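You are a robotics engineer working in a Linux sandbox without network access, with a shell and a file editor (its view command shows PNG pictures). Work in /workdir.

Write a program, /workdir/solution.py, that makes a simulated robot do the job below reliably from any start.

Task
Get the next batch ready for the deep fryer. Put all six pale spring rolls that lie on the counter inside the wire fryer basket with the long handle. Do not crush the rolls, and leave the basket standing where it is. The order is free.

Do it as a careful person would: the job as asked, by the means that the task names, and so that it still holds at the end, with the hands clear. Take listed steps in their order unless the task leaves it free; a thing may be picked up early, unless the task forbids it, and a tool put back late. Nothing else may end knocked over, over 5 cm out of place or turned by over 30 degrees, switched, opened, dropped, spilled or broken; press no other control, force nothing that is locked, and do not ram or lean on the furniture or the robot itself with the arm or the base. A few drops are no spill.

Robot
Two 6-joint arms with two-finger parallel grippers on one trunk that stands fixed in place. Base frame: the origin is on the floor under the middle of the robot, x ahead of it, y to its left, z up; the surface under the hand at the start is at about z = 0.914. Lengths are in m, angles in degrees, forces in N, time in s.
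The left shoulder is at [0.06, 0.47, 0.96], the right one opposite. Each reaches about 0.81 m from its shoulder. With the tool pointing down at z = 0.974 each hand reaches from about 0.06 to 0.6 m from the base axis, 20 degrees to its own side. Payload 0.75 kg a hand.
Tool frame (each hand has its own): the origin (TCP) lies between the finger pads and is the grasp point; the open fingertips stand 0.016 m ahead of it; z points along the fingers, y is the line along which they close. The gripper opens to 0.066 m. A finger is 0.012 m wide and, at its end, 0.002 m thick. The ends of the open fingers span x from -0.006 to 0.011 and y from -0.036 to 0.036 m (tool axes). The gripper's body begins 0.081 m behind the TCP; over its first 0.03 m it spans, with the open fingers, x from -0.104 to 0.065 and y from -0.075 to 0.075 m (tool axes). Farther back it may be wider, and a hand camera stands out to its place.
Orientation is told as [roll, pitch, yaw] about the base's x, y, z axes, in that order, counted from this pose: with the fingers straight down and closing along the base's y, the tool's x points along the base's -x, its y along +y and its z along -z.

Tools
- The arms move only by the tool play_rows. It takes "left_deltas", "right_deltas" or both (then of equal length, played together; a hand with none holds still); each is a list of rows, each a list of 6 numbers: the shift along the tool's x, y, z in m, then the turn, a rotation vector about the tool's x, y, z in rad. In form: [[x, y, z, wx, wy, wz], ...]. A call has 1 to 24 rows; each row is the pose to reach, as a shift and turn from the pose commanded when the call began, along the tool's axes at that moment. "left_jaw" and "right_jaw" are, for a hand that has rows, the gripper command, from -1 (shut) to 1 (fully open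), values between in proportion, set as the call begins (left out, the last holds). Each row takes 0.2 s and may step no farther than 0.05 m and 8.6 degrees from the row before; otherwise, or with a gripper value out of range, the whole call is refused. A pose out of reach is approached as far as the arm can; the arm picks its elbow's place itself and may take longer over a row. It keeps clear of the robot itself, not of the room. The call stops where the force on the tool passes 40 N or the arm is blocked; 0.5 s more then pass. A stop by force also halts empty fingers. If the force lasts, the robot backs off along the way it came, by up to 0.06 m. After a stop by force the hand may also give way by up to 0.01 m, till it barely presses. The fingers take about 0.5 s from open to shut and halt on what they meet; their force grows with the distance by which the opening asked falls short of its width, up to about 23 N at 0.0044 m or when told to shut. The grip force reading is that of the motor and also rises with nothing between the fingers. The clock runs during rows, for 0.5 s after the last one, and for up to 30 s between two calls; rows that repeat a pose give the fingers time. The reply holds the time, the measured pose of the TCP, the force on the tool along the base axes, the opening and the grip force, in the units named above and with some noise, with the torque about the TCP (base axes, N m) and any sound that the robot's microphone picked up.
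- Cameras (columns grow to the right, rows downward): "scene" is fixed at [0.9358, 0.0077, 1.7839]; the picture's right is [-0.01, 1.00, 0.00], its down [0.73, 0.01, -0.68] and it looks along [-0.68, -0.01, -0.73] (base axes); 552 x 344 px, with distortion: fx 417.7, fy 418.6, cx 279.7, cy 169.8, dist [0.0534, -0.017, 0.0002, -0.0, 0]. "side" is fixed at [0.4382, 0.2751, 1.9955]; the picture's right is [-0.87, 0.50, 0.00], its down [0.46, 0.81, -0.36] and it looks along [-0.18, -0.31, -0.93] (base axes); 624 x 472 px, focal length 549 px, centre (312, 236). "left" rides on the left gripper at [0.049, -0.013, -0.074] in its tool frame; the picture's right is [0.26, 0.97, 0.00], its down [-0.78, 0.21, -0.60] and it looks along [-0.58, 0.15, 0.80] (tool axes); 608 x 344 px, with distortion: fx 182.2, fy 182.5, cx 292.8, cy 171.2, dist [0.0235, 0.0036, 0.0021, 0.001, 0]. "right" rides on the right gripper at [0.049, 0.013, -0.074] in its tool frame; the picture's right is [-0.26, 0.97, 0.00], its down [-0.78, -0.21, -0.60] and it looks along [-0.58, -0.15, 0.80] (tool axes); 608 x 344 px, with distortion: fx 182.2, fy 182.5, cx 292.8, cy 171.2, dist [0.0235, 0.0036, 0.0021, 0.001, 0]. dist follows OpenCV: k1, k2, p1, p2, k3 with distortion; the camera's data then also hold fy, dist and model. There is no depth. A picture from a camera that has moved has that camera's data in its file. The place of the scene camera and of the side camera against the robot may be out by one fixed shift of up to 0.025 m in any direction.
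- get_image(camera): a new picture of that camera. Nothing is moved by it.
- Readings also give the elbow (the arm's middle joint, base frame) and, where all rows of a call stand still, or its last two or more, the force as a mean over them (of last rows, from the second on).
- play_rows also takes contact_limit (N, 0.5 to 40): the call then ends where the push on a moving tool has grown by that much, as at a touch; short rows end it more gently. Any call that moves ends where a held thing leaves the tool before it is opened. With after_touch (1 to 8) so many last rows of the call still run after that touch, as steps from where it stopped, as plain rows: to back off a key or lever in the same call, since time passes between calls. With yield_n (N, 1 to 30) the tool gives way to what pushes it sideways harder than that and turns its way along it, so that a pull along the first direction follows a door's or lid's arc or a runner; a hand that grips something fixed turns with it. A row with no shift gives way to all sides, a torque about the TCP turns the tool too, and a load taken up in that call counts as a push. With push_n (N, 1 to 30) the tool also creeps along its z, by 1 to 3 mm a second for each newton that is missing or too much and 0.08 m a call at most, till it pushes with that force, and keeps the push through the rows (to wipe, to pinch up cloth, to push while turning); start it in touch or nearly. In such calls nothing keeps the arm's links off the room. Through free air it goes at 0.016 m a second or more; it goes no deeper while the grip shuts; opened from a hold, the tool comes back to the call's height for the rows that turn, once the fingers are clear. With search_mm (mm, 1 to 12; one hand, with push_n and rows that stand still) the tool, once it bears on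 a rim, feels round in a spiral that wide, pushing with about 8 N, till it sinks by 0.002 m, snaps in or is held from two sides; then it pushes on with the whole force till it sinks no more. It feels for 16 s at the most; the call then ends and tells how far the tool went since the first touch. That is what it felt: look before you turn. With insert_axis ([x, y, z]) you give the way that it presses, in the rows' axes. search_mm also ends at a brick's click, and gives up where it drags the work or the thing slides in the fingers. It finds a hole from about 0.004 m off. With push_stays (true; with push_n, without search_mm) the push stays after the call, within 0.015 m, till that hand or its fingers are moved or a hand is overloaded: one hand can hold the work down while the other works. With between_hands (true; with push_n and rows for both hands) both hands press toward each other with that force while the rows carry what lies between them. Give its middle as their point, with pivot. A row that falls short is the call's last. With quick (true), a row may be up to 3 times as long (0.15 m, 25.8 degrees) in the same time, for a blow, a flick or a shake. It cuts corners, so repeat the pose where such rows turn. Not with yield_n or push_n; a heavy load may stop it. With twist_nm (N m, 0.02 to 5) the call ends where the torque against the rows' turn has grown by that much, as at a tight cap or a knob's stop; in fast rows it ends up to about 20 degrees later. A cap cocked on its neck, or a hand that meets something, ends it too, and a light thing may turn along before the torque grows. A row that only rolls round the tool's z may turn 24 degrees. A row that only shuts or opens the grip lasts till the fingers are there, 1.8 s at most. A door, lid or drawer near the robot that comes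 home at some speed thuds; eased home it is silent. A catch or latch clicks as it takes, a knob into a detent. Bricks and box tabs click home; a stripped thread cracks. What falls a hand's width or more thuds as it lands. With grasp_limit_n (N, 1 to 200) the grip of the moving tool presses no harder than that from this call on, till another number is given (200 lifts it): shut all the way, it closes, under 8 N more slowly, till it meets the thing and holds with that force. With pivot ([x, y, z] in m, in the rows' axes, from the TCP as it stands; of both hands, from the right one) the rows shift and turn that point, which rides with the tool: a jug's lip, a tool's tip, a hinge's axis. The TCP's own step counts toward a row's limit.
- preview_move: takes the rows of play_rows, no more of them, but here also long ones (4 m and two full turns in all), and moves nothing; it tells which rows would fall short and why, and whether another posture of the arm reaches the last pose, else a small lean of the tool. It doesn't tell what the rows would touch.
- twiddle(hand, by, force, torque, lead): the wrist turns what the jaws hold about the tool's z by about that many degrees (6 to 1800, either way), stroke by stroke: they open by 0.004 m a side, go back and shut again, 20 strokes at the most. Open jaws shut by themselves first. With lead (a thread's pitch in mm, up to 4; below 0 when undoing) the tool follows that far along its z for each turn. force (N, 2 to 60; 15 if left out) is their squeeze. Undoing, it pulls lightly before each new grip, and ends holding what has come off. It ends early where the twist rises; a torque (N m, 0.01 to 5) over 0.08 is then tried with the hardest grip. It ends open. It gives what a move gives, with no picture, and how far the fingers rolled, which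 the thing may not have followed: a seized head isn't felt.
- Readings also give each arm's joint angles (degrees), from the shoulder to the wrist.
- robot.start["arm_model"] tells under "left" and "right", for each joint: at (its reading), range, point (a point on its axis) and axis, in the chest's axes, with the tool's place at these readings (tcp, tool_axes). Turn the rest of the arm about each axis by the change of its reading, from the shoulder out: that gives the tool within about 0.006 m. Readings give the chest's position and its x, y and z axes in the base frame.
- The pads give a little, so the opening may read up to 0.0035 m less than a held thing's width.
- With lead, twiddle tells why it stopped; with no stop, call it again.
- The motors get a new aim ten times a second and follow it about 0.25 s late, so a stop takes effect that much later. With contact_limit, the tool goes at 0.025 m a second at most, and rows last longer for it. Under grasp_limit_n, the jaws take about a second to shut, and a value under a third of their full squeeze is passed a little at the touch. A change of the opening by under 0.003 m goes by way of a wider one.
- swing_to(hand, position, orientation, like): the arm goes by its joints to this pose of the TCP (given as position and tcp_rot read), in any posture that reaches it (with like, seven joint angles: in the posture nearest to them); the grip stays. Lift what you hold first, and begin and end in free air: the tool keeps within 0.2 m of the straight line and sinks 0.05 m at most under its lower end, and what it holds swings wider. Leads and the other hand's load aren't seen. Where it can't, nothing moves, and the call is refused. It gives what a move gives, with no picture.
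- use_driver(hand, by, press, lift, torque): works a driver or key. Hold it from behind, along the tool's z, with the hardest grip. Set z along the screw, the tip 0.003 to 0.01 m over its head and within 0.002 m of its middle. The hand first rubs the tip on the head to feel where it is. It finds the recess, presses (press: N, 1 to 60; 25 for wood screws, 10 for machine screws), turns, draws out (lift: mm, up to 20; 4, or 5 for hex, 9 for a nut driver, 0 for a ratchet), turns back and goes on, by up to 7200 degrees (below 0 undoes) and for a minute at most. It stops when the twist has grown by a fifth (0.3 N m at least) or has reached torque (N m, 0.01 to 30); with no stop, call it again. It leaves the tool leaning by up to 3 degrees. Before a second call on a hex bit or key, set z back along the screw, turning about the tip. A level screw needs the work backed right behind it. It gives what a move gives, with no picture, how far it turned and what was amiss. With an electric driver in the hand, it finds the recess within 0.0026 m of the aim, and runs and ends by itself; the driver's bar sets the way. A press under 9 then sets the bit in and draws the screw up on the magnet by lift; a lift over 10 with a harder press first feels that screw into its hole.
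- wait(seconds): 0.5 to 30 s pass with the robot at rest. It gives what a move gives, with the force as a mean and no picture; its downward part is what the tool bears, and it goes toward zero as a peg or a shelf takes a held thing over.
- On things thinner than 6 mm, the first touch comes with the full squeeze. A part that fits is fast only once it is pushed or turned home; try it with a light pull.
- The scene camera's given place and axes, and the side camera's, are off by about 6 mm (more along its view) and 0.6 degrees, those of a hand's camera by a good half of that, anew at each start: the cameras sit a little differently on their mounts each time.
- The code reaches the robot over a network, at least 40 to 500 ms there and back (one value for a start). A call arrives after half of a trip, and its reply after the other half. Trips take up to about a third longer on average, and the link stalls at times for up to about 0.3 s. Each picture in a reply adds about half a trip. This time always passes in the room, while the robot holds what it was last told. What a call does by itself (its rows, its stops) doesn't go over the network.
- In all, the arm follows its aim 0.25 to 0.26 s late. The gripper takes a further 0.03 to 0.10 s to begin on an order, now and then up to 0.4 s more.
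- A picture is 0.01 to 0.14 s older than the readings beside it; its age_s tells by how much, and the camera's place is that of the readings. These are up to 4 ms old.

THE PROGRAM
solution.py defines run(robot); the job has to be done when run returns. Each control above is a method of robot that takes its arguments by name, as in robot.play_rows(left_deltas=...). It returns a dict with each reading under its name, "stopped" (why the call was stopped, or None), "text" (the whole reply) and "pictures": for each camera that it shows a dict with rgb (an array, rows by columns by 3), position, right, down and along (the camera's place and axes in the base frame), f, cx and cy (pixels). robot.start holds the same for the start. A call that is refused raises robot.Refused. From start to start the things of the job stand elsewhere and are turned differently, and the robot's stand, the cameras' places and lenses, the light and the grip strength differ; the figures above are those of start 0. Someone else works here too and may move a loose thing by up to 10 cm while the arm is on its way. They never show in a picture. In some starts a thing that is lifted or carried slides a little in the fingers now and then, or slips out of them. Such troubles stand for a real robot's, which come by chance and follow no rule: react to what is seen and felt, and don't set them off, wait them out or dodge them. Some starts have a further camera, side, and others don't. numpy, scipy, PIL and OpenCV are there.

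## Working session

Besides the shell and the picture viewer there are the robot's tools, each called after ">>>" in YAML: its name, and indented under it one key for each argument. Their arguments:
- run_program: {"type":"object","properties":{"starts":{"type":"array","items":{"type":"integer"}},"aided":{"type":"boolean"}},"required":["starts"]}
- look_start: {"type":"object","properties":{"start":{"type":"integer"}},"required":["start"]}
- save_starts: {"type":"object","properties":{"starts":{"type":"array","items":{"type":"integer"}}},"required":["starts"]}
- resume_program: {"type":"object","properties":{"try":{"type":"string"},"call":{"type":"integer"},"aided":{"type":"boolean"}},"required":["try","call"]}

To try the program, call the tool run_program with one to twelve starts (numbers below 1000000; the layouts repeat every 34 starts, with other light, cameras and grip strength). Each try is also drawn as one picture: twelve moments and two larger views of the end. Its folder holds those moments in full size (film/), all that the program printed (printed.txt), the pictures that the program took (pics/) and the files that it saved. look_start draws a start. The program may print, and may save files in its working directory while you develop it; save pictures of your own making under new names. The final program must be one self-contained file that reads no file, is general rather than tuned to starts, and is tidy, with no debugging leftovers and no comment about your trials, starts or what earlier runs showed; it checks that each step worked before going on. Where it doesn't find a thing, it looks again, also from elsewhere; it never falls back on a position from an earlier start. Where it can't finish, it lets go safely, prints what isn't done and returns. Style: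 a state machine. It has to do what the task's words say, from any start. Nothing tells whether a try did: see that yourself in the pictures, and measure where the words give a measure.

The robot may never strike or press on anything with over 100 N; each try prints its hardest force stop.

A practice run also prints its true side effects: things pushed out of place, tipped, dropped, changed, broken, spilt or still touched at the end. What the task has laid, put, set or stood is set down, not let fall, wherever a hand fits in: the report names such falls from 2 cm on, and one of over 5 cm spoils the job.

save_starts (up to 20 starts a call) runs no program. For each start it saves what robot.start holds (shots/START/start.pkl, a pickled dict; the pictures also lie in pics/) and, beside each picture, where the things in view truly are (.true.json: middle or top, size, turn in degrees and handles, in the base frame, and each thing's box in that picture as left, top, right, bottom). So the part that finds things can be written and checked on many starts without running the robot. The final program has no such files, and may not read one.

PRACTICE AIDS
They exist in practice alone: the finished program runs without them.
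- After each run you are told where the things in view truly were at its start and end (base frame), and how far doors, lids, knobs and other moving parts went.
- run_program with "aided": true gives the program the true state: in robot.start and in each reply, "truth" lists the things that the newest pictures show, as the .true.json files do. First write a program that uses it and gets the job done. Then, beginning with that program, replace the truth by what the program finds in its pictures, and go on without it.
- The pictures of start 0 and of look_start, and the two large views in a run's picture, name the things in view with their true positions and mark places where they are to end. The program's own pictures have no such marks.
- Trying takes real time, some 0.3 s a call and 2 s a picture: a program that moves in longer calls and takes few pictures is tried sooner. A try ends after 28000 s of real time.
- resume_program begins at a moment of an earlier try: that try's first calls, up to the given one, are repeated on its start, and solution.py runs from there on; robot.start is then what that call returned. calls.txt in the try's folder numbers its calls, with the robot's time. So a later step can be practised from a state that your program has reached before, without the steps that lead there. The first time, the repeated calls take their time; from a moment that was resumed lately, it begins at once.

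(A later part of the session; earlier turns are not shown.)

```bash
cd /workdir && cat dev/vision.py
```

```text
import cv2
import numpy as np
from scipy.interpolate import RegularGridInterpolator
from scipy.spatial.transform import Rotation

COUNTER_Z = 0.914
ROLL_LENGTH, ROLL_WIDTH, ROLL_HEIGHT = 0.098, 0.030, 0.024
ROLL_Z = COUNTER_Z + ROLL_HEIGHT / 2
HALF = np.array([0.112, 0.087])
RIM_H, FLOOR_H = 0.105, 0.004
GRIP_H = 0.153
UP = np.array([0.0, 0.0, 1.0])
SPINE = np.linspace(-0.04, 0.04, 9)
ROLL_BODY = np.array([[end * length, size * 0.014 * np.cos(angle), size * 0.012 * np.sin(angle)]
                      for end in (-1, 1) for length, size in ((0.043, 1), (0.049, 0.7))
                      for angle in np.radians(range(0, 360, 30))])


def turn(axis, degrees):
    return Rotation.from_euler(axis, degrees, degrees=True).as_matrix()


def sample(image, uv, outside=0.0):
    """Bilinear values of an image at pixel places uv[..., 2]."""
    flat = np.ascontiguousarray(uv, np.float32).reshape(-1, 2)
    count = len(flat)
    flat = np.vstack([flat, np.zeros((-count % 1024, 2), np.float32)]).reshape(-1, 1024, 2)
    values = cv2.remap(image, flat, None, cv2.INTER_LINEAR,
                       borderMode=cv2.BORDER_CONSTANT, borderValue=(outside,) * 4)
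    return values.reshape((-1,) + image.shape[2:])[:count].reshape(uv.shape[:-1] + image.shape[2:])


def blur(image, sigma):
    return cv2.GaussianBlur(image, (0, 0), sigma)


def ramp(value, zero, one):
    return np.clip((value - zero) / (one - zero), 0, 1)


def over(value, limit):
    return np.maximum(value - limit, 0)


def corner_distance(a, b):
    """Signed distance from the quarter plane in which both a and b are below zero."""
    return np.sqrt(over(a, 0) ** 2 + over(b, 0) ** 2) + np.minimum(np.maximum(a, b), 0)


class Basket:
    """Where the basket stands; its own x axis points to the handle."""

    def __init__(self, x, y, heading):
        self.origin, self.heading, self.axes = np.array([x, y, COUNTER_Z]), heading, turn("z", heading)

    def local(self, points):
        return (points - self.origin) @ self.axes

    def world(self, points):
        return points @ self.axes.T + self.origin

    def corners(self, height, inset=0.0):
        return self.world(np.array([[*(HALF - inset) * (u, v), height] for u in (-1, 1) for v in (-1, 1)]))

    def distance(self, other):
        """How far its corners are from those of another placing of it."""
        return np.linalg.norm(self.corners(0, 0.025) - other.corners(0, 0.025), axis=1).max()

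    def gap(self, points, within=False):
        """How far points are from its walls and handle; below zero on the wrong side of a wall.

        The right side is the outer one, or with within the inner one.
        """
        x, y, z = np.moveaxis(self.local(points).astype(np.float32), -1, 0)
        y = np.abs(y)
        du, dv = np.abs(x) - float(HALF[0]), y - float(HALF[1])
        wall = corner_distance(corner_distance(du, dv) * (-1 if within else 1), z - RIM_H) - 0.003
        handle = over(np.abs(x - 0.217), 0.103) ** 2 + over(y, 0.027) ** 2 + over(np.abs(z - 0.125), 0.037) ** 2
        hooks = over(np.abs(x - 0.128), 0.014) ** 2 + over(y, 0.056) ** 2 + over(np.abs(z - 0.07), 0.02) ** 2
        return np.minimum(wall, np.sqrt(np.minimum(handle, hooks)))


class Roll:
    """A roll's middle and direction, how clearly it was seen, and whether it was measured from close by."""

    def __init__(self, centre, heading, score=1.0, exact=False):
        self.centre, self.heading, self.score, self.exact = np.array(centre, float), float(heading), score, exact
        self.along = np.array([np.cos(np.radians(heading)), np.sin(np.radians(heading)), 0.0])

    def spine(self):
        return self.centre + SPINE[:, None] * self.along

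    def body(self, scale=1.0):
        return (ROLL_BODY * scale) @ np.array([self.along, self.along[[1, 0, 2]] * [-1, 1, 0], UP]) + self.centre

    def distance(self, points):
        """Level distance of points from its axis."""
        offset = points[..., :2] - self.centre[:2]
        along = np.clip(offset @ self.along[:2], -0.036, 0.036)
        return np.linalg.norm(offset - along[..., None] * self.along[:2], axis=-1)

    def top(self, points):
        """Height of its upper side at these places, or zero beside it."""
        share = 1 - (self.distance(points) / (ROLL_WIDTH / 2)) ** 2
        return np.where(share > 0, self.centre[2] + ROLL_HEIGHT / 2 * np.sqrt(np.abs(share)), 0)


def colours(rgb):
    """Lightness, yellowness and redness on a log scale, and the counter's usual value of each.

    A channel that is burnt out is taken to be at least as strong as the counter's colour would have it.
    """
    rgb = blur(rgb.astype(np.float32), 0.7)
    (r, g, b), burnt = np.moveaxis(np.log(rgb + 4), -1, 0), rgb > 248
    light = (r + g) / 2
    bright = (light > np.percentile(light, 85) - 0.35) & (light - b < 0.6) & ~burnt.any(-1)
    counts, edges = np.histogram((light - b)[bright], np.arange(-0.3, 0.6, 0.01))
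    tint = float(edges[np.argmax(np.convolve(counts, [1, 2, 3, 2, 1], "same"))]) + 0.005
    warmth = float(np.median(np.r_[(r - g)[bright], 0.05]))
    g = np.maximum(g, burnt[..., 1] * (b + tint - warmth / 2))
    r = np.maximum(r, burnt[..., 0] * (g + warmth))
    light = (r + g) / 2
    return (light, light - b, r - g), (float(np.percentile(light, 85)), tint, warmth)


class View:
    """A picture, its camera, and how light and how yellow each pixel is against the counter."""

    def __init__(self, picture):
        self.position = np.array(picture["position"], float)
        self.axes = np.array([picture["right"], picture["down"], picture["along"]], float)
        self.focal = np.array([picture["f"], picture.get("fy", picture["f"])], float)
        self.centre = np.array([picture["cx"], picture["cy"]], float)
        self.dist = np.array(picture.get("dist", np.zeros(5)), float)
        (light, yellow, red), (level, tint, warmth) = colours(picture["rgb"])
        self.shade, self.rough = light - level, blur(np.abs(light - blur(light, 1.5)), 2.5)
        bare = ((self.shade > -0.6) & (self.rough < 0.03) & (np.abs(yellow - tint + 0.02) < 0.07)).astype(np.float32)
        weight = blur(bare, 22) + 0.01
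        red = red - (blur(bare * red, 22) + 0.01 * warmth) / weight
        self.yellow = yellow - (blur(bare * yellow, 22) + 0.01 * tint) / weight
        self.light = light - (blur(bare * light, 22) + 0.01 * level) / weight
        dark = cv2.morphologyEx((self.light < -1.3).astype(np.uint8), cv2.MORPH_OPEN, np.ones((5, 5)))
        self.open = 1 - cv2.dilate(dark, np.ones((5, 5))).astype(np.float32)
        self.black = blur(ramp(self.light, -0.7, -1.2), 1.0)
        self.cues = np.dstack([np.clip(self.light, -1.4, 0.3), np.clip(self.yellow, -0.03, 0.45),
                               np.ones_like(self.open)]) * self.open[..., None]
        self.pastry = (ramp(self.yellow + 0.13 * np.clip(self.light, -0.5, 0.3), 0.02, 0.07)
                       * ramp(self.light, -1.0, -0.6) * ramp(blur(self.yellow, 1.2), 0.52, 0.42)
                       * ramp(red - 0.48 * self.yellow, 0.07, 0.03))

    def pixels(self, local):
        """Pixel places of points given in the camera's own axes."""
        depth = np.maximum(local[..., 2], 1e-3)
        x, y = np.clip(local[..., 0] / depth, -3, 3), np.clip(local[..., 1] / depth, -3, 3)
        k1, k2, p1, p2, k3 = self.dist
        r2 = x * x + y * y
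        gain = 1 + r2 * (k1 + r2 * (k2 + r2 * k3))
        gain = np.maximum(gain, 0.8)
        u = x * gain + 2 * p1 * x * y + p2 * (r2 + 2 * x * x)
        v = y * gain + p1 * (r2 + 2 * y * y) + 2 * p2 * x * y
        return np.stack([u, v], -1) * self.focal + self.centre

    def project(self, points):
        return self.pixels((points - self.position) @ self.axes.T)

    def outline(self, points):
        """A mask of the pixels that the hull of these points covers."""
        mask = np.zeros_like(self.open)
        points = points[(points - self.position) @ self.axes[2] > 0.01]
        if len(points):
            cv2.fillConvexPoly(mask, cv2.convexHull(np.round(self.project(points)).astype(np.int32)), 1)
        return mask

    def basket_outline(self, basket):
        frame = np.linspace(*WIRE_ENDS[WIRE_KIND < 3].swapaxes(0, 1), 4).reshape(-1, 3)
        return self.outline(basket.world(frame * 1.03))

    def signs(self, hidden):
        """+1 on pastry, -1 off it, and 0 where the picture is dark or hidden."""
        return (2 * self.pastry - 1) * self.open * (1 - hidden)


def plane(xs, ys, z):
    x, y = np.meshgrid(xs, ys, indexing="ij")
    return np.stack([x, y, np.full_like(x, z)], -1)


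def basket_wires():
    """Pieces of the basket's frame: their ends, the side where the mesh is, and their kind."""
    pieces = []

    def add(a, b, inward, kind, parts):
        marks = np.linspace(a, b, parts + 1)
        pieces.extend((marks[k:k + 2], inward, kind) for k in range(parts))

    corners = HALF * [(1, 1), (1, -1), (-1, -1), (-1, 1), (1, 1)]
    for a, b in zip(corners, corners[1:]):
        add([*a, RIM_H], [*b, RIM_H], [0, 0, -1], 0, 4)
        add([*a, 0.002], [*b, 0.002], [*-(a + b), 0], 1, 4)
        add([*a, 0.005], [*a, RIM_H - 0.005], [*-a, 0], 2, 2)
    for side in (-1, 1):
        add([0.116, 0.025 * side, 0.07], [0.116, 0.025 * side, 0.14], [0, side, 0], 3, 1)
        add([0.122, 0.025 * side, 0.146], [0.18, 0.025 * side, 0.15], [0, side, 0], 3, 1)
    return [np.array(column) for column in zip(*pieces)]


WIRE_ENDS, WIRE_INWARD, WIRE_KIND = basket_wires()

# For each kind (rim, floor edge, corner post, handle): weights that turn wire_cues into the log odds of a wire.
WIRE_CUES = np.array([[-3.0, 36, 10, 6.7, 3.6, -1.9, 1.1, 4.0, -1.9],
                      [-3.1, 50, 44, 12, -1.3, -0.3, 3.1, -1.5, 1.9],
                      [-2.3, 7, 3, 11, -2.4, -3.8, -0.5, 1.2, 0.3],
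                      [-2.7, 0, 6, 1.4, 8, -8, -1.5, 3.0, -1.0]])

# Points on the handle's black grip (counted +1) and just off its ends and sides (counted -1).
GRIP_SPOTS = np.array([[u, v, GRIP_H] for u, v in ((0.222, 0), (0.262, 0), (0.304, 0), (0.191, 0), (0.338, 0),
                                                   (0.262, -0.034), (0.262, 0.034))])
GRIP_WEIGHTS = np.array([2.5, 2, 2.5, -2.5, -2.5, -1, -1])
BASKET_SHARE = 0.38


def wire_cues(view, axes, origin, reach):
    """Per piece and per half pixel to its side: the signs of a wire there, and how much is in sight."""
    rotation, origin = view.axes @ axes, view.axes @ (origin - view.position)
    ends = WIRE_ENDS @ rotation.T + origin
    middle = ends.mean(1)
    uv = view.pixels(ends[:, :1] + (ends[:, 1:] - ends[:, :1]) * np.linspace(0.04, 0.96, 20)[:, None])
    run = uv[:, -1] - uv[:, 0]
    length = np.linalg.norm(run, axis=1) + 1e-6
    facing = np.sign(np.sum(np.cross(middle, ends[:, 1] - ends[:, 0]) * (WIRE_INWARD @ rotation.T), 1))
    normal = run[:, ::-1] * [-1, 1] * (facing / length)[:, None]
    pad = 30
    offsets = np.arange(-2 * reach - pad, 2 * reach + pad + 1) / 2
    values = sample(view.cues, uv[:, :, None] + normal[:, None, None] * offsets[:, None])
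    rough = np.abs(np.diff(values[..., 0], axis=1)).mean(1)
    sums = np.cumsum(np.dstack([rough, values.mean(1)]), 1)
    half = np.round(0.004 * view.focal[0] / np.maximum(middle[:, 2:], 0.01) - 0.5).clip(1, 7).astype(int)
    at, piece = pad + np.arange(4 * reach + 1), np.arange(len(uv))[:, None]

    def window(first, last):
        total = sums[piece, at + last] - sums[piece, at + first - 1]
        return np.moveaxis(total[..., :3] / np.maximum(total[..., 3:], 1e-3), -1, 0), total[..., 3] / (last - first + 1)

    far = half + np.maximum(3 * half, 6)
    (on, a), (inner, b), (outer, c) = window(-half, half), window(half + 1, far), window(-far, -half - 1)
    out_step, in_step = on - outer, on - inner
    rough = np.log(np.array([on[0], inner[0], outer[0]]) + 0.008)
    cues = np.stack([np.ones_like(a), out_step[2], in_step[2], np.abs(out_step[1]), np.abs(in_step[1]),
                     out_step[1] + in_step[1], outer[1] - inner[1], rough[1] - rough[0], rough[1] - rough[2]], -1)
    seen = np.clip(np.minimum(np.minimum(a, b), c) * 2.5 - 1, 0, 1)
    seen *= (np.minimum(length / 14, 1) * (ends[:, :, 2].min(1) > 0.04))[:, None]
    return cues, seen, normal


def wire_middles(view, axes, origin):
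    return view.project(WIRE_ENDS @ axes.T + origin).mean(1)


def wire_strength(view, axes, origin, reach):
    cues, seen, normal = wire_cues(view, axes, origin, reach)
    odds = (cues * WIRE_CUES[WIRE_KIND, None]).sum(-1)
    strength = np.tanh(np.logaddexp(0, odds + 1) / 3) * seen
    return strength.astype(np.float32), seen[:, 2 * reach], normal


def fit_wires(view, pose, spread, start, reach, rng):
    """The parameters that lay the basket best on the wires and the grip in a view, and how much of them that finds.

    pose(parameters) gives the basket's axes and origin; spread is how far the parameters may be
    from zero; the search begins reach pixels to the side of the wires and narrows from there.
    """
    def marks(x):
        axes, origin = pose(x * spread)
        return np.vstack([wire_middles(view, axes, origin), view.project(GRIP_SPOTS @ axes.T + origin)])

    best, count = start / spread, len(WIRE_ENDS)
    while True:
        strength, _, normal = wire_strength(view, *pose(best * spread), reach)
        here = marks(best)
        drift = np.stack([(marks(best + 0.01 * e) - here) * 100 for e in np.eye(len(best))])
        slope = (drift[:, :count] * normal).sum(2) * (strength.max(1) > 0)
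        shown = max(np.count_nonzero(strength.max(1)), 1)
        cover = np.linalg.inv(np.eye(len(best)) + slope @ slope.T * len(best) / shown / (0.5 * reach) ** 2)
        step, piece = np.zeros(len(best)), np.arange(count)
        for soft in np.geomspace(reach / 5, max(reach / 20, 0.3), 10):
            curves = cv2.dilate(strength, np.ones((1, 2 * int(soft) + 1)))
            curves = cv2.GaussianBlur(curves, (0, 1), 1.5 * soft)
            trials = rng.multivariate_normal(step, cover, 2000, method="cholesky")
            index = np.clip(np.round(2 * (trials @ slope + reach)), 0, 4 * reach).astype(int)
            score = curves[piece, index].sum(1) - 0.15 * np.square(trials + best).sum(1)
            score += sample(view.black, here[count:] + np.tensordot(trials, drift[:, count:], 1), 0.5) @ GRIP_WEIGHTS
            elite = trials[np.argsort(-score)[:100]] - step
            cover = 0.3 * cover + 0.7 * elite.T @ elite / len(elite)
            step = step + elite.mean(0)
        best = best + step
        if reach <= 3:
            grip = sample(view.black, marks(best)[count:], 0.5) @ GRIP_WEIGHTS
            return best * spread, wire_strength(view, *pose(best * spread), 1)[0].max(1).sum() + grip
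        reach = max(int(reach / 2.2), 3)


class Sighting:
    """Where a view shows the basket, which may be turned about a pivot and shifted from where it is expected."""

    def __init__(self, view, basket, pivot, turns, shifts, rng, tries=4):
        def pose(x):
            swing = Rotation.from_rotvec(x[:3]).as_matrix()
            return swing @ basket.axes, swing @ (basket.origin - pivot) + pivot + x[3:]

        spread = np.r_[np.radians(turns) * np.ones(3), shifts * np.ones(3)]
        near = view.focal[0] / np.linalg.norm(basket.origin + [0, 0, RIM_H / 2] - view.position)
        reach = int(np.clip(2 * near * (spread[3:].max() + 0.2 * spread[:3].max()), 4, 40))
        fits = [fit_wires(view, pose, spread, rng.normal(size=6) * spread * 0.6 * (k > 0), reach // (1 + k % 2), rng)
                for k in range(tries)]
        x = max(fits, key=lambda fit: fit[1])[0]
        fits += [fit_wires(view, pose, spread, x + rng.normal(size=6) * spread * 0.2, max(reach // 4, 4), rng)
                 for _ in range(tries - 1)]
        x, self.found = max(fits, key=lambda fit: fit[1])
        self.view, (self.axes, self.origin) = view, pose(x)
        self.basket = Basket(*self.origin[:2], np.degrees(np.arctan2(self.axes[1, 0], self.axes[0, 0])))
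        strength, seen, normal = wire_strength(view, self.axes, self.origin, 1)
        self.share = strength.max(1).sum() / max(seen.sum(), 15)
        self.pieces = strength.max(1) > 0.4
        self.middles, self.normal = wire_middles(view, self.axes, self.origin)[self.pieces], normal[self.pieces]

    def misfit(self, basket, position, axes):
        """By how many pixels the wires would be missed if the basket and the camera stood so."""
        ends = self.view.pixels((basket.world(WIRE_ENDS[self.pieces]) - position) @ axes.T)
        return ((ends.mean(1) - self.middles) * self.normal).sum(1)


def search_basket(view, rng):
    """The best sighting among the places where a view shows mesh in the basket's shape."""
    shade, yellow = blur(view.shade, 1.5), blur(view.yellow, 1.5)
    mesh = (shade > -1.2) * (yellow > -0.03) * (yellow < 0.3) * np.clip((view.rough - 0.008) / 0.012, 0, 1)
    mesh = blur(mesh * np.clip(0.4 - 2 * shade, 0, 1).astype(np.float32), 1.5)
    body = np.array([(u, v, z) for u in np.linspace(-0.105, 0.105, 7) for v in np.linspace(-0.08, 0.08, 5)
                     for z in (0.0, 0.09) if z == 0 or abs(u) > 0.1 or abs(v) > 0.07])
    places = plane(np.arange(0.2, 0.8, 0.0125), np.arange(-0.4, 0.4, 0.0125), COUNTER_Z).reshape(-1, 1, 3)
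    guesses = []
    for heading in np.arange(-90, 90, 7.5):
        score = sample(mesh, view.project(places + body @ turn("z", heading).T), 0.3).mean(1)
        guesses.append((score.max(), *places[score.argmax(), 0, :2], heading))
    guesses = [Basket(*guess[1:]) for guess in sorted(guesses, reverse=True)[:14]]
    best = max((Sighting(view, guess, guess.origin, [0.3, 0.3, 6], 0.015, rng, 1) for guess in guesses),
               key=lambda sighting: sighting.found).basket
    ahead, turned = (Sighting(view, guess, best.origin, [0.5, 0.5, 2], 0.012, rng)
                     for guess in (best, Basket(*best.origin[:2], best.heading + 180)))
    return turned if turned.found > ahead.found + 4 else ahead


class FixedCamera:
    """A camera in the room. Its pose is corrected by the basket, whose place it then watches."""

    def __init__(self, robot, name, rng):
        self.robot, self.name, self.rng = robot, name, rng
        self.pose, self.basket, self.share = None, None, 0.0

    def look(self):
        view = View(self.robot.get_image(camera=self.name)["pictures"][self.name])
        if self.pose:
            view.position, view.axes = self.pose
        return view

    def register(self, sighting, basket):
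        """Correct the pose so that the sighting lies on this basket."""
        back, view = basket.axes @ sighting.axes.T, sighting.view
        self.pose = back @ (view.position - sighting.origin) + basket.origin, view.axes @ back.T
        self.basket, self.share = basket, sighting.share

    def watch(self, view):
        """Whether the basket has moved since this camera last saw it, or None if the view doesn't tell."""
        def near(guess, play=1.0):
            turns, shifts = play * np.array([[0.05, 0.05, 1.5], [0.005, 0.005, 0.0005]])
            return Sighting(view, guess, guess.origin, turns, shifts, self.rng, 2)

        if self.share < BASKET_SHARE:
            return None
        best = near(self.basket)
        if best.share < 0.88 * self.share:
            other = near(search_basket(view, self.rng).basket)
            best = other if other.found > 1.25 * best.found else best
        if best.share < 0.75 * self.share:
            return None
        moved = bool(best.basket.distance(self.basket) > 0.006 and best.found > 1.05 * near(self.basket, 0.2).found)
        self.basket = best.basket if moved else self.basket
        return moved


def roll_fit(view, signs, poses, height):
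    """For rolls at poses [x, y, heading]: the mean sign within their outlines, and just round them."""
    along = np.stack([np.cos(np.radians(poses[:, 2])), np.sin(np.radians(poses[:, 2])), 0 * poses[:, 2]], -1)
    across = along[:, [1, 0, 2]] * [-1, 1, 0]
    centre = np.column_stack([poses[:, :2], np.full(len(poses), height)])
    ray = (centre - view.position) / (view.position[2] - height)
    long = ROLL_LENGTH / 2 + 0.006 * np.abs((ray * along).sum(1, keepdims=True))
    wide = np.hypot(ROLL_WIDTH / 2, ROLL_HEIGHT / 2 * (ray * across).sum(1, keepdims=True))
    inner = [(a, b) for a in (-0.93, -0.8, -0.55, -0.2, 0.2, 0.55, 0.8, 0.93) for b in (-0.8, -0.45, 0, 0.45, 0.8)]
    outer = [(a, b) for a in (-0.85, -0.5, -0.17, 0.17, 0.5, 0.85) for b in (-1.5, -1.2, 1.2, 1.5)]
    outer += [(a, b) for a in (-1.2, -1.08, 1.08, 1.2) for b in (-0.6, 0, 0.6)]
    spots = np.array(inner + outer) @ np.stack([along * long, across * wide], 1) + centre[:, None]
    values = sample(signs, view.project(spots))
    return values[:, :len(inner)].mean(1), values[:, len(inner):].mean(1)


def find_rolls(view, signs, places, height, rng):
    """Poses and scores of the rolls near these places; signs is +1 on pastry, -1 off it, 0 where hidden."""
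    places = places[sample(blur(signs, 1.0), view.project(places)) > 0.2, :2]
    headings = np.arange(0, 180, 15.0)
    poses = np.column_stack([places.repeat(len(headings), 0), np.tile(headings, len(places))])
    found = []
    if len(poses):
        inner, outer = roll_fit(view, signs, poses, height)
        scores = (inner - outer) / 2 * (inner > 0.15)
    while len(poses) and scores.max() > 0.3:
        pose = poses[scores.argmax()]
        for size in (1.0, 0.6, 0.35):
            trials = pose + rng.normal(size=(300, 3)) * [0.005, 0.005, 8] * size
            inner, outer = roll_fit(view, signs, trials, height)
            pose = trials[np.argsort(outer - inner)[:12]].mean(0)
        inner, outer = roll_fit(view, signs, pose[None], height)
        roll = Roll([*pose[:2], height], pose[2], (inner[0] - outer[0]) / 2 * (inner[0] > 0.3))
        scores[scores.argmax()] = 0
        scores[roll.distance(poses) < 0.02] = 0
        if roll.score > 0.4 and all(other.distance(roll.centre) > 0.02 for other in found):
            found.append(roll)
    return found


def trace_roll(view, signs, guess, rng):
    """The roll near a guess whose outline covers the most pastry and the least else."""
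    def gain(roll):
        drift = np.linalg.norm(roll.spine() - guess.spine(), axis=1).mean()
        return cv2.sumElems(view.outline(roll.body()) * signs)[0] - 2 * area * drift

    area = view.outline(guess.body()).sum()
    best, most = guess, gain(guess)
    for size in np.geomspace(1, 0.12, 350):
        step = rng.normal(size=3) * size
        roll = Roll(best.centre + step * [0.007, 0.007, 0], best.heading + 8 * step[2])
        value = gain(roll)
        if value > most:
            best, most = roll, value
    return best


def stands_out(view, signs, roll):
    """Whether a good part of this roll is in sight, as pastry with little of it round about."""
    inner = view.outline(roll.body())
    ring = view.outline(roll.body([1.2, 1.7, 1.7])) - inner
    on, off = ((mask * signs).sum() / ((mask * np.abs(signs)).sum() + 1) for mask in (inner, ring))
    return on > 0.3 and on - off > 1 and sample(np.abs(signs), view.project(roll.spine())).mean() > 0.4


class Counter:
    """Maps of where the counter has been seen bare, and where something other than a roll has been seen on it."""

    CORNER, STEP = np.array([0.1, -0.7]), 0.0025

    def __init__(self):
        self.cells = plane(*(c + self.STEP * np.arange(n) for c, n in zip(self.CORNER, (320, 560))), COUNTER_Z + 0.01)
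        self.bare, self.cluttered = np.zeros((2, *self.cells.shape[:2]), np.uint8)

    def add(self, view, hidden):
        uv, ray = view.project(self.cells), view.position - self.cells
        known = (sample(1 - hidden, uv) > 0.99) & (np.linalg.norm(ray[..., :2], axis=-1) < 1.2 * ray[..., 2])
        known &= ray @ view.axes[2] < 0
        foreign = (view.light < -0.9) | (view.yellow < -0.15)
        plain = (blur(view.light, 2) > -0.5) & (np.abs(blur(view.yellow, 2)) < 0.07)
        for chart, mask in ((self.cluttered, foreign), (self.bare, plain)):
            chart[known] = sample(mask.astype(np.float32), uv)[known] > 0.5

    def vacate(self, roll):
        self.bare[roll.distance(self.cells) < ROLL_WIDTH] = 1

    def reader(self, chart):
        return lambda points: sample(chart.astype(np.float32), (points[..., 1::-1] - self.CORNER[::-1]) / self.STEP)

    def crowding(self, rolls):
        """A function that tells how deep points lie within the clutter or these rolls, a margin included."""
        taken = cv2.morphologyEx(self.cluttered, cv2.MORPH_CLOSE, np.ones((7, 7)))
        for roll in rolls:
            taken |= roll.distance(self.cells) < ROLL_WIDTH / 2
        inward, outward = (cv2.distanceTransform(mask, cv2.DIST_L2, 3) for mask in (taken, 1 - taken))
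        return self.reader(np.clip((inward - outward) * self.STEP + 0.004, 0, 0.018))

    def free_spots(self, rolls, basket):
        """Poses [x, y, heading] in which a roll would lie on the bare counter with room round it."""
        free = cv2.medianBlur(self.bare, 5) & (basket.gap(self.cells) > 0.025)
        for roll in rolls:
            free &= roll.distance(self.cells) > ROLL_WIDTH / 2
        room = self.reader(cv2.distanceTransform(free, cv2.DIST_L2, 3) * self.STEP)
        places, spots = self.cells[::6, ::6].reshape(-1, 3), []
        for heading in range(0, 180, 30):
            roomy = room(places[:, None] + Roll([0, 0, 0], heading).spine()).min(1) > 0.03
            spots += [(x, y, heading) for x, y, _ in places[roomy]]
        return np.array(spots).reshape(-1, 3)
```

```bash
cd /workdir && cat dev/plan.py
```

```text
from vision import *

UPPER_ARM, FOREARM, HAND = 0.3059, 0.300, 0.1997
SHOULDER = {"left": np.array([0.06, 0.47, 0.96]), "right": np.array([0.06, -0.47, 0.96])}
EASY_REACH, MAX_REACH = 0.575, 0.592
PINCH, TIP_END = np.array([0.002, 0.0, 0.008]), np.array([0.002, 0.0, 0.016])
TIP_HEIGHT = 0.003
FULL_OPENING, RELEASE_OPENING = 0.066, 0.042
STAND_OFF = 0.075
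REST_H = FLOOR_H + ROLL_HEIGHT / 2
UNSAFE = 0.3


def joints_of(side, position, frame):
    """Joint angles (degrees) for tool poses, and how far the wrist is from the shoulder."""
    wrist = position - HAND * frame[..., 2] - SHOULDER[side]
    reach = np.linalg.norm(wrist, axis=-1)
    swing = np.arctan2(wrist[..., 1], wrist[..., 0])
    lean = np.arccos(wrist[..., 2] / reach)
    upper = lean - np.arccos(np.clip((UPPER_ARM**2 + reach**2 - FOREARM**2) / (2 * UPPER_ARM * reach), -1, 1))
    fore = lean + np.arccos(np.clip((FOREARM**2 + reach**2 - UPPER_ARM**2) / (2 * FOREARM * reach), -1, 1))
    rest = np.swapaxes(Rotation.from_euler("ZY", np.stack([swing, fore], -1)).as_matrix(), -1, -2) @ frame
    angles = [swing, upper, fore - upper, np.arctan2(rest[..., 1, 2], rest[..., 0, 2]),
              np.arccos(np.clip(rest[..., 2, 2], -1, 1)), np.arctan2(rest[..., 2, 1], -rest[..., 2, 0])]
    return np.degrees(np.stack(angles, -1)), reach


def pose_of(side, joints):
    """Tool position and axes for joint angles."""
    q = np.radians(joints)
    upper = Rotation.from_euler("ZY", q[..., :2]).as_matrix()
    fore = Rotation.from_euler("ZY", np.stack([q[..., 0], q[..., 1] + q[..., 2]], -1)).as_matrix()
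    frame = fore @ Rotation.from_euler("ZYZ", q[..., 3:]).as_matrix()
    return SHOULDER[side] + UPPER_ARM * upper[..., 2] + FOREARM * fore[..., 2] + HAND * frame[..., 2], frame


class Kinematics:
    """Turns an arm's joint readings into the pose that its tool truly has, and back."""

    # Joint zeros (degrees), shift at the rest pose (m), shift (m) and turn (rad) of the hand camera.
    SPREAD = np.array([0.9] * 3 + [2.5] * 3 + [0.003] * 3 + [0.003] * 3 + [0.006] * 3)

    def __init__(self, side, rest, errors=np.zeros(15)):
        self.side, self.errors, self.limit = side, errors, MAX_REACH
        self.shift = errors[6:9] + pose_of(side, rest)[0] - pose_of(side, rest + errors[:6])[0]

    def pose(self, joints):
        position, frame = pose_of(self.side, joints + self.errors[:6])
        return position + self.shift, frame

    def joints(self, position, frame):
        joints, reach = joints_of(self.side, position - self.shift, frame)
        return joints - self.errors[:6], reach

    def strain(self, position, frame):
        """Zero for poses that the arm takes with ease, and growing beyond them."""
        q, reach = self.joints(position, frame)
        angles = (over(np.abs(q[..., 3]), 75) + over(q[..., 4], 118) + over(-q[..., 4], -22)
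                  + over(np.abs(q[..., 5]), 155) + over(q[..., 1], 76))
        return over(reach, self.limit) + 0.025 * over(reach, EASY_REACH) + over(-reach, -0.25) + 0.001 * angles


def hand_points(side, opening):
    """Points that outline the gripper, in the tool frame; the first four are the fingertips' corners."""
    fingers = [[0.002 + k * half_x, sign * (opening / 2 + thick), z]
               for z, half_x, thick in ((0.016, 0.006, 0.003), (0.002, 0.011, 0.009), (-0.012, 0.016, 0.015),
                                        (-0.026, 0.021, 0.021), (-0.04, 0.026, 0.027), (-0.055, 0.03, 0.028))
               for sign in (-1, 1) for k in (-1, 1)]
    rail = [[x, y, z] for x in (-0.028, 0.028) for y in np.linspace(-0.075, 0.075, 9) for z in (-0.072, -0.095)]
    rail += [[0, y, z] for y in (-0.075, 0.075) for z in (-0.072, -0.095)]
    lens = [0.053, -0.013 if side == "left" else 0.013, -0.08] + 0.012 * np.vstack([np.eye(3), -np.eye(3)])
    block = [[x, y, z] for x, z in ((-0.1, -0.093), (-0.08, -0.102), (-0.06, -0.11), (-0.109, -0.114))
             for y in (-0.023, 0, 0.023)]
    wrist = [[x, y, z] for x in (-0.03, 0, 0.028) for y in (-0.028, 0, 0.028) if x or y
             for z in (-0.112, -0.135, -0.165, -0.2)]
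    return np.vstack([fingers, rail, lens, block, wrist])


def carry(points, position, frame):
    """Tool-frame points in the base frame, for one or many poses."""
    return points @ np.swapaxes(frame, -1, -2) + position[..., None, :]


def grip_frame(heading, slope, twist, pitch):
    """Tool axes, and the roll's direction, for a roll that points along heading and dips by slope.

    The tool is turned about the roll by twist and leans along it by pitch (all in degrees).
    """
    heading, slope, twist, pitch = np.broadcast_arrays(heading, slope, twist, pitch)
    roll = Rotation.from_euler("ZYX", np.stack([heading, slope, twist], -1), degrees=True).as_matrix()
    lean = Rotation.from_rotvec(pitch[..., None] * [0, -1, 0], degrees=True).as_matrix()
    return roll @ lean * [-1, 1, -1], roll[..., 0]


class Pile:
    """What lies in the basket, as maps of its top and of the height at which a further roll would bear on it."""

    STEP = 0.003

    def __init__(self, basket, rolls):
        self.basket = basket
        self.cells = basket.world(plane(np.arange(-50, 51) * self.STEP, np.arange(-50, 51) * self.STEP, 0))
        self.surface = np.full(self.cells.shape[:2], COUNTER_Z + FLOOR_H)
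        self.bearing = np.full(self.cells.shape[:2], COUNTER_Z + REST_H)
        self.rolls = [self.add(roll) for roll in rolls]
        lowest = cv2.erode(self.bearing, np.ones((3, 3)))
        self.firm = np.where(lowest > COUNTER_Z + REST_H + 0.017, lowest, COUNTER_Z + REST_H)

    def add(self, roll):
        """Let a roll come to rest on those before it; returns it at that height."""
        heights = np.min([self.read(self.bearing, roll.spine() + aside * np.cross(UP, roll.along))
                          for aside in (-0.005, 0, 0.005)], 0)
        roll = Roll([*roll.centre[:2], (heights[:5].max() + heights[4:].max()) / 2], roll.heading)
        share = over(1 - (roll.distance(self.cells) / ROLL_WIDTH) ** 2, 0)
        self.bearing = np.maximum(self.bearing, (share > 0) * (roll.centre[2] + ROLL_HEIGHT * np.sqrt(share)))
        self.surface = np.maximum(self.surface, roll.top(self.cells))
        return roll

    def read(self, chart, points):
        index = np.clip(np.round(self.basket.local(points)[..., :2] / self.STEP).astype(int) + 50, 0, 100)
        return chart[index[..., 0], index[..., 1]]

    def rest_height(self, centre, along):
        """The lowest height that a roll let go here may settle at; two rolls with a wide gap between them give way."""
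        level = along * [1, 1, 0] / np.linalg.norm(along[..., :2], axis=-1, keepdims=True)
        aside = np.cross(UP, level)[..., None, :] * np.linspace(-0.032, 0.032, 9)[:, None]
        spine = (centre[..., None, :] + aside)[..., None, :] + level[..., None, None, :] * SPINE[:, None]
        heights = self.read(self.firm, spine)
        walled = (np.abs(self.basket.local(spine[..., 4, :])[..., :2]) > HALF - 0.014).any(-1)
        walled[..., 4] = False
        return ((heights[..., :4].max(-1) + heights[..., 5:].max(-1)) / 2 + walled).min(-1)


def survey(view, hidden, basket, rolls, most, rng):
    """The rolls in the basket, moved to where a view from above shows them.

    Pastry that none of them accounts for is a further roll, up to the most there can be, or one that has rolled there.
    A roll that the view shows not to be there is left out.
    """
    def unexplained(others):
        return signs * (1 - np.max([hidden] + [view.outline(roll.body([1.02, 1.1, 1.1])) for roll in others], 0))

    def without(k):
        return unexplained(rolls[:k] + rolls[k + 1:])

    signs = view.signs(1 - view.outline(basket.corners(REST_H, 0.004)) * view.outline(basket.corners(RIM_H, 0.004)))
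    places = basket.world(plane(np.arange(-0.096, 0.1, 0.006), np.arange(-0.072, 0.075, 0.006), REST_H)).reshape(-1, 3)
    for _ in range(2):
        rolls = Pile(basket, rolls).rolls
        rest = unexplained(rolls)
        for stray in find_rolls(view, rest, places, COUNTER_Z + REST_H, rng)[:1]:
            worth = (view.outline(stray.body()) * rest).sum()
            gains = [(view.outline(roll.body()) * without(k)).sum() for k, roll in enumerate(rolls)]
            if len(rolls) < most and min(gains, default=0) >= 0:
                rolls.append(stray)
            elif min(gains, default=worth) < worth / 2:
                rolls[int(np.argmin(gains))] = stray
        for k in reversed(range(len(rolls))):
            rolls[k] = trace_roll(view, without(k), rolls[k], rng)
    return [roll for roll in rolls if np.average(signs * (1 - hidden), weights=view.outline(roll.body()) + 1e-9) > -0.3]


def minimise(cost, low, high, rng, seeds=None):
    """Search a box for the lowest cost: many random trials, of which the best are improved."""
    low, high = np.array(low, float), np.array(high, float)
    trials = rng.uniform(low, high, (5000, len(low)))
    if seeds is not None:
        trials[:len(seeds)] = np.clip(seeds, low, high)
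    costs = cost(trials)
    for rounds, keep in ((np.geomspace(0.1, 0.025, 12), 32), (np.geomspace(0.04, 0.003, 30), 6)):
        order = np.argsort(costs)[:keep]
        trials, costs = trials[order], costs[order]
        for size in rounds:
            steps = rng.normal(size=(keep, 640 // keep, len(low))) * rng.uniform(0.2, 1.3, (keep, 640 // keep, 1))
            near = np.clip(trials[:, None] + steps * size * (high - low), low, high)
            near[:, 0] = trials
            values = cost(near.reshape(-1, len(low))).reshape(keep, -1)
            trials, costs = near[np.arange(keep), values.argmin(1)], values.min(1)
    return trials[costs.argmin()], costs.min()


class GraspPlanner:
    """Ways to take one roll from the counter: [end, twist, opening, shift aside, pitch, offset along the roll]."""

    PITCHES, OFFSETS = np.arange(-35, 51, 5.0), np.linspace(-0.027, 0.027, 7)
    STANCES = [(0.062, 0), (0.05, 0.004), (0.05, -0.004), (0.04, 0), (0.04, 0.005), (0.04, -0.005)]

    def __init__(self, model, roll, basket, crowding):
        self.model, self.roll, self.basket, self.crowding = model, roll, basket, crowding

    def pose(self, x):
        end, twist, opening, shift, pitch, offset = np.moveaxis(x, -1, 0)
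        frame, along = grip_frame(self.roll.heading + 180 * end, 0, twist, pitch)
        position = self.roll.centre - offset[..., None] * along - frame @ PINCH + frame[..., 1] * shift[..., None]
        lowest = position[..., 2] + frame[..., 2, :] @ TIP_END - 0.007 * np.abs(frame[..., 2, 0])
        lowest -= (opening / 2 + 0.002) * np.abs(frame[..., 2, 1])
        wanted = COUNTER_Z + TIP_HEIGHT * ramp(np.abs(twist), 28, 8)
        return position + frame[..., 2] * ((wanted - lowest) / frame[..., 2, 2])[..., None], frame

    def judge(self, x):
        """Cost of each way, and its clearance from the basket; the fingertips alone may brush the mesh."""
        position, frame = self.pose(x)
        twist, opening, shift, pitch, offset = x[:, 1:].T
        shut, spread = hand_points(self.model.side, 0), hand_points(self.model.side, 1)
        points = carry(shut + (spread - shut) * opening[:, None, None], position, frame)
        back, brush = -frame[..., 2], 0.008 * ramp(shut[:, 2], -0.026, 0.016)
        gap = np.min([(self.basket.gap(points + back[:, None] * d) + brush).min(1) for d in (0, 0.035, STAND_OFF)], 0)
        strain = self.model.strain(position, frame) + self.model.strain(position + back * STAND_OFF, frame)
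        depth = TIP_END[2] - ((self.roll.centre - position) * frame[..., 2]).sum(1) + offset * np.sin(np.radians(pitch))
        cost = 20 * strain + 0.5 * over(-gap, -0.014) + 6 * over(-gap, -0.007)
        cost += 3 * over(COUNTER_Z + 0.02 - points[:, 24:, 2].min(1), 0) + 5 * over(-depth, -0.007)
        cost += 1.5 * self.crowding(points[:, :4]).max(1) + 0.4 * self.crowding(points[:, 4:8]).max(1)
        cost += 0.004 * (twist / 20) ** 2 + 0.002 * (pitch / 40) ** 2 + 0.0003 * over(pitch, 35)
        cost += 0.003 * (offset / 0.028) ** 2
        cost += 0.15 * (FULL_OPENING - opening) + 2 * over(np.abs(shift) + 0.02 - opening / 2, 0)
        return cost + UNSAFE * ((gap < 0.003) | (strain > 0.006)), gap

    def best(self, holds, ends=(0, 1)):
        """For each hold [pitch, offset]: the best way, its cost and its clearance."""
        ways = np.array([[[end, twist, *stance, *hold] for hold in holds]
                         for end in ends for twist in range(-32, 33, 4) for stance in self.STANCES])
        parts = np.array_split(ways.reshape(-1, 6), ways.size // 12000 + 1)
        cost, gap = np.hstack([self.judge(part) for part in parts]).reshape(2, -1, len(holds))
        best, column = cost.argmin(0), np.arange(len(holds))
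        return ways[best, column], cost[best, column], gap[best, column]

    def cost_of_holds(self):
        """The cost of the best way for any hold, as a function."""
        table = self.best([(pitch, offset) for pitch in self.PITCHES for offset in self.OFFSETS])[1]
        return RegularGridInterpolator((self.PITCHES, self.OFFSETS), table.reshape(len(self.PITCHES), -1))


def relay_spot(grasps, taker, spots, rng):
    """Where to lay a roll on the counter for the other arm to take it on: the cost, the hold and the roll there."""
    holds = [(pitch, 0) for pitch in range(-15, 46, 15)]
    reach = np.max([np.linalg.norm(spots[:, :2] - shoulder[:2], axis=1) for shoulder in SHOULDER.values()], 0)
    picks, options = grasps.best(holds)[1], [(np.inf, None, None)]
    for x, y, heading in spots[np.argsort(reach + rng.uniform(0, 0.06, len(spots)))[:18]]:
        spot = Roll([x, y, ROLL_Z], heading)
        puts, takes = (GraspPlanner(model, spot, grasps.basket, grasps.crowding).best(holds)[1]
                       for model in (grasps.model, taker))
        options.append(((picks + puts).min() + takes.min(), holds[(picks + puts).argmin()], spot))
    return min(options, key=lambda option: option[0])


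class SetDownPlanner:
    """Ways to lay a held roll in the basket: [u, v, heading, slope, twist, lift, pitch, offset]."""

    LOW, HIGH = [-0.095, -0.07, -200, -55, -50, 0.003], [0.095, 0.07, 200, 40, 50, 0.04]

    def __init__(self, model, margin, basket, contents, pinch=PINCH):
        self.model, self.margin, self.basket, self.pinch = model, margin, basket, pinch
        self.pile, self.points = Pile(basket, contents), hand_points(model.side, RELEASE_OPENING)

    def pose(self, x):
        u, v, heading, slope, twist, lift, pitch, offset = x.T
        frame, along = grip_frame(heading + self.basket.heading, slope, twist, pitch)
        centre = self.basket.world(np.stack([u, v, 0 * u], -1))
        spine = centre[:, None] + along[:, None] * SPINE[:, None] * 1.15
        centre[:, 2] += (self.pile.read(self.pile.bearing, spine) - spine[..., 2]).max(1) + lift
        return centre - offset[:, None] * along - frame @ self.pinch, frame, centre, along

    def judge(self, x):
        """Cost of each way, its clearance from the basket, how far the roll's middle sinks, the arm's strain."""
        position, frame, centre, along = self.pose(x)
        points = carry(self.points, position, frame)
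        gap = np.min([self.basket.gap(self.raised(points, position, rise), True).min(1) for rise in (0, 0.03, 0.06)], 0)
        gap -= self.margin
        strain = self.model.strain(position, frame)
        lying = along @ self.basket.axes
        ends = (np.abs(x[:, :2]) + np.abs(lying[:, :2]) * 0.045 + 0.016 - HALF).max(1)
        rest = self.pile.rest_height(centre, along)
        fall = centre[:, 2] - rest
        pinched = over(self.pile.read(self.pile.surface, points[:, :8]) + 0.005 - points[:, :8, 2], 0).max(1)
        cost = 20 * strain + 0.8 * over(-gap, -0.018) + 4 * over(-gap, -0.012) + 15 * over(-gap, -0.009)
        cost += 0.6 * over(ends, -0.016) + 5 * over(ends, -0.009) + 3 * pinched
        cost += 0.8 * over(fall, 0.005) + 1.5 * over(fall, 0.013) + 0.4 * x[:, 5] + 0.003 * (x[:, 3] / 20) ** 2
        cost += 0.55 * (rest - COUNTER_Z - REST_H) + 1.5 * over(rest, COUNTER_Z + REST_H + 0.026)
        cost += 4 * over(centre[:, 2], COUNTER_Z + REST_H + 0.035) + 6 * over(centre[:, 2], COUNTER_Z + REST_H + 0.043)
        cost += 0.13 * (0.095 - x[:, 0]) + 0.012 * np.abs(lying[:, 0])
        return cost + UNSAFE * ((gap < 0.006) | (fall > 0.045) | (strain > 0.004)), gap, fall, strain

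    def raised(self, points, position, rise):
        """The points after the arm has risen at the shoulder."""
        out = position - SHOULDER[self.model.side]
        axis = np.cross(out, UP)
        swing = Rotation.from_rotvec(axis * rise / np.square(axis).sum(-1, keepdims=True)).as_matrix()
        return (points - SHOULDER[self.model.side]) @ np.swapaxes(swing, -1, -2) + SHOULDER[self.model.side]

    def with_grasp(self, grasps, rng):
        """The best way, with the hold that suits both it and the grasp, and their cost."""
        hold_cost = grasps.cost_of_holds()
        low, high = ([grasps.PITCHES[k], grasps.OFFSETS[k]] for k in (0, -1))
        return minimise(lambda x: self.judge(x)[0] + hold_cost(x[:, 6:]), self.LOW + low, self.HIGH + high, rng)

    def with_hold(self, hold, before, rng):
        """The best way for a given hold, and its cost; one like the way chosen before is preferred."""
        def cost(x):
            return self.judge(x)[0] + 0.004 * np.tanh(np.abs((x - before)[:, :3] / [0.03, 0.03, 40]).sum(1))

        return minimise(cost, self.LOW + hold, self.HIGH + hold, rng, before[None])
```

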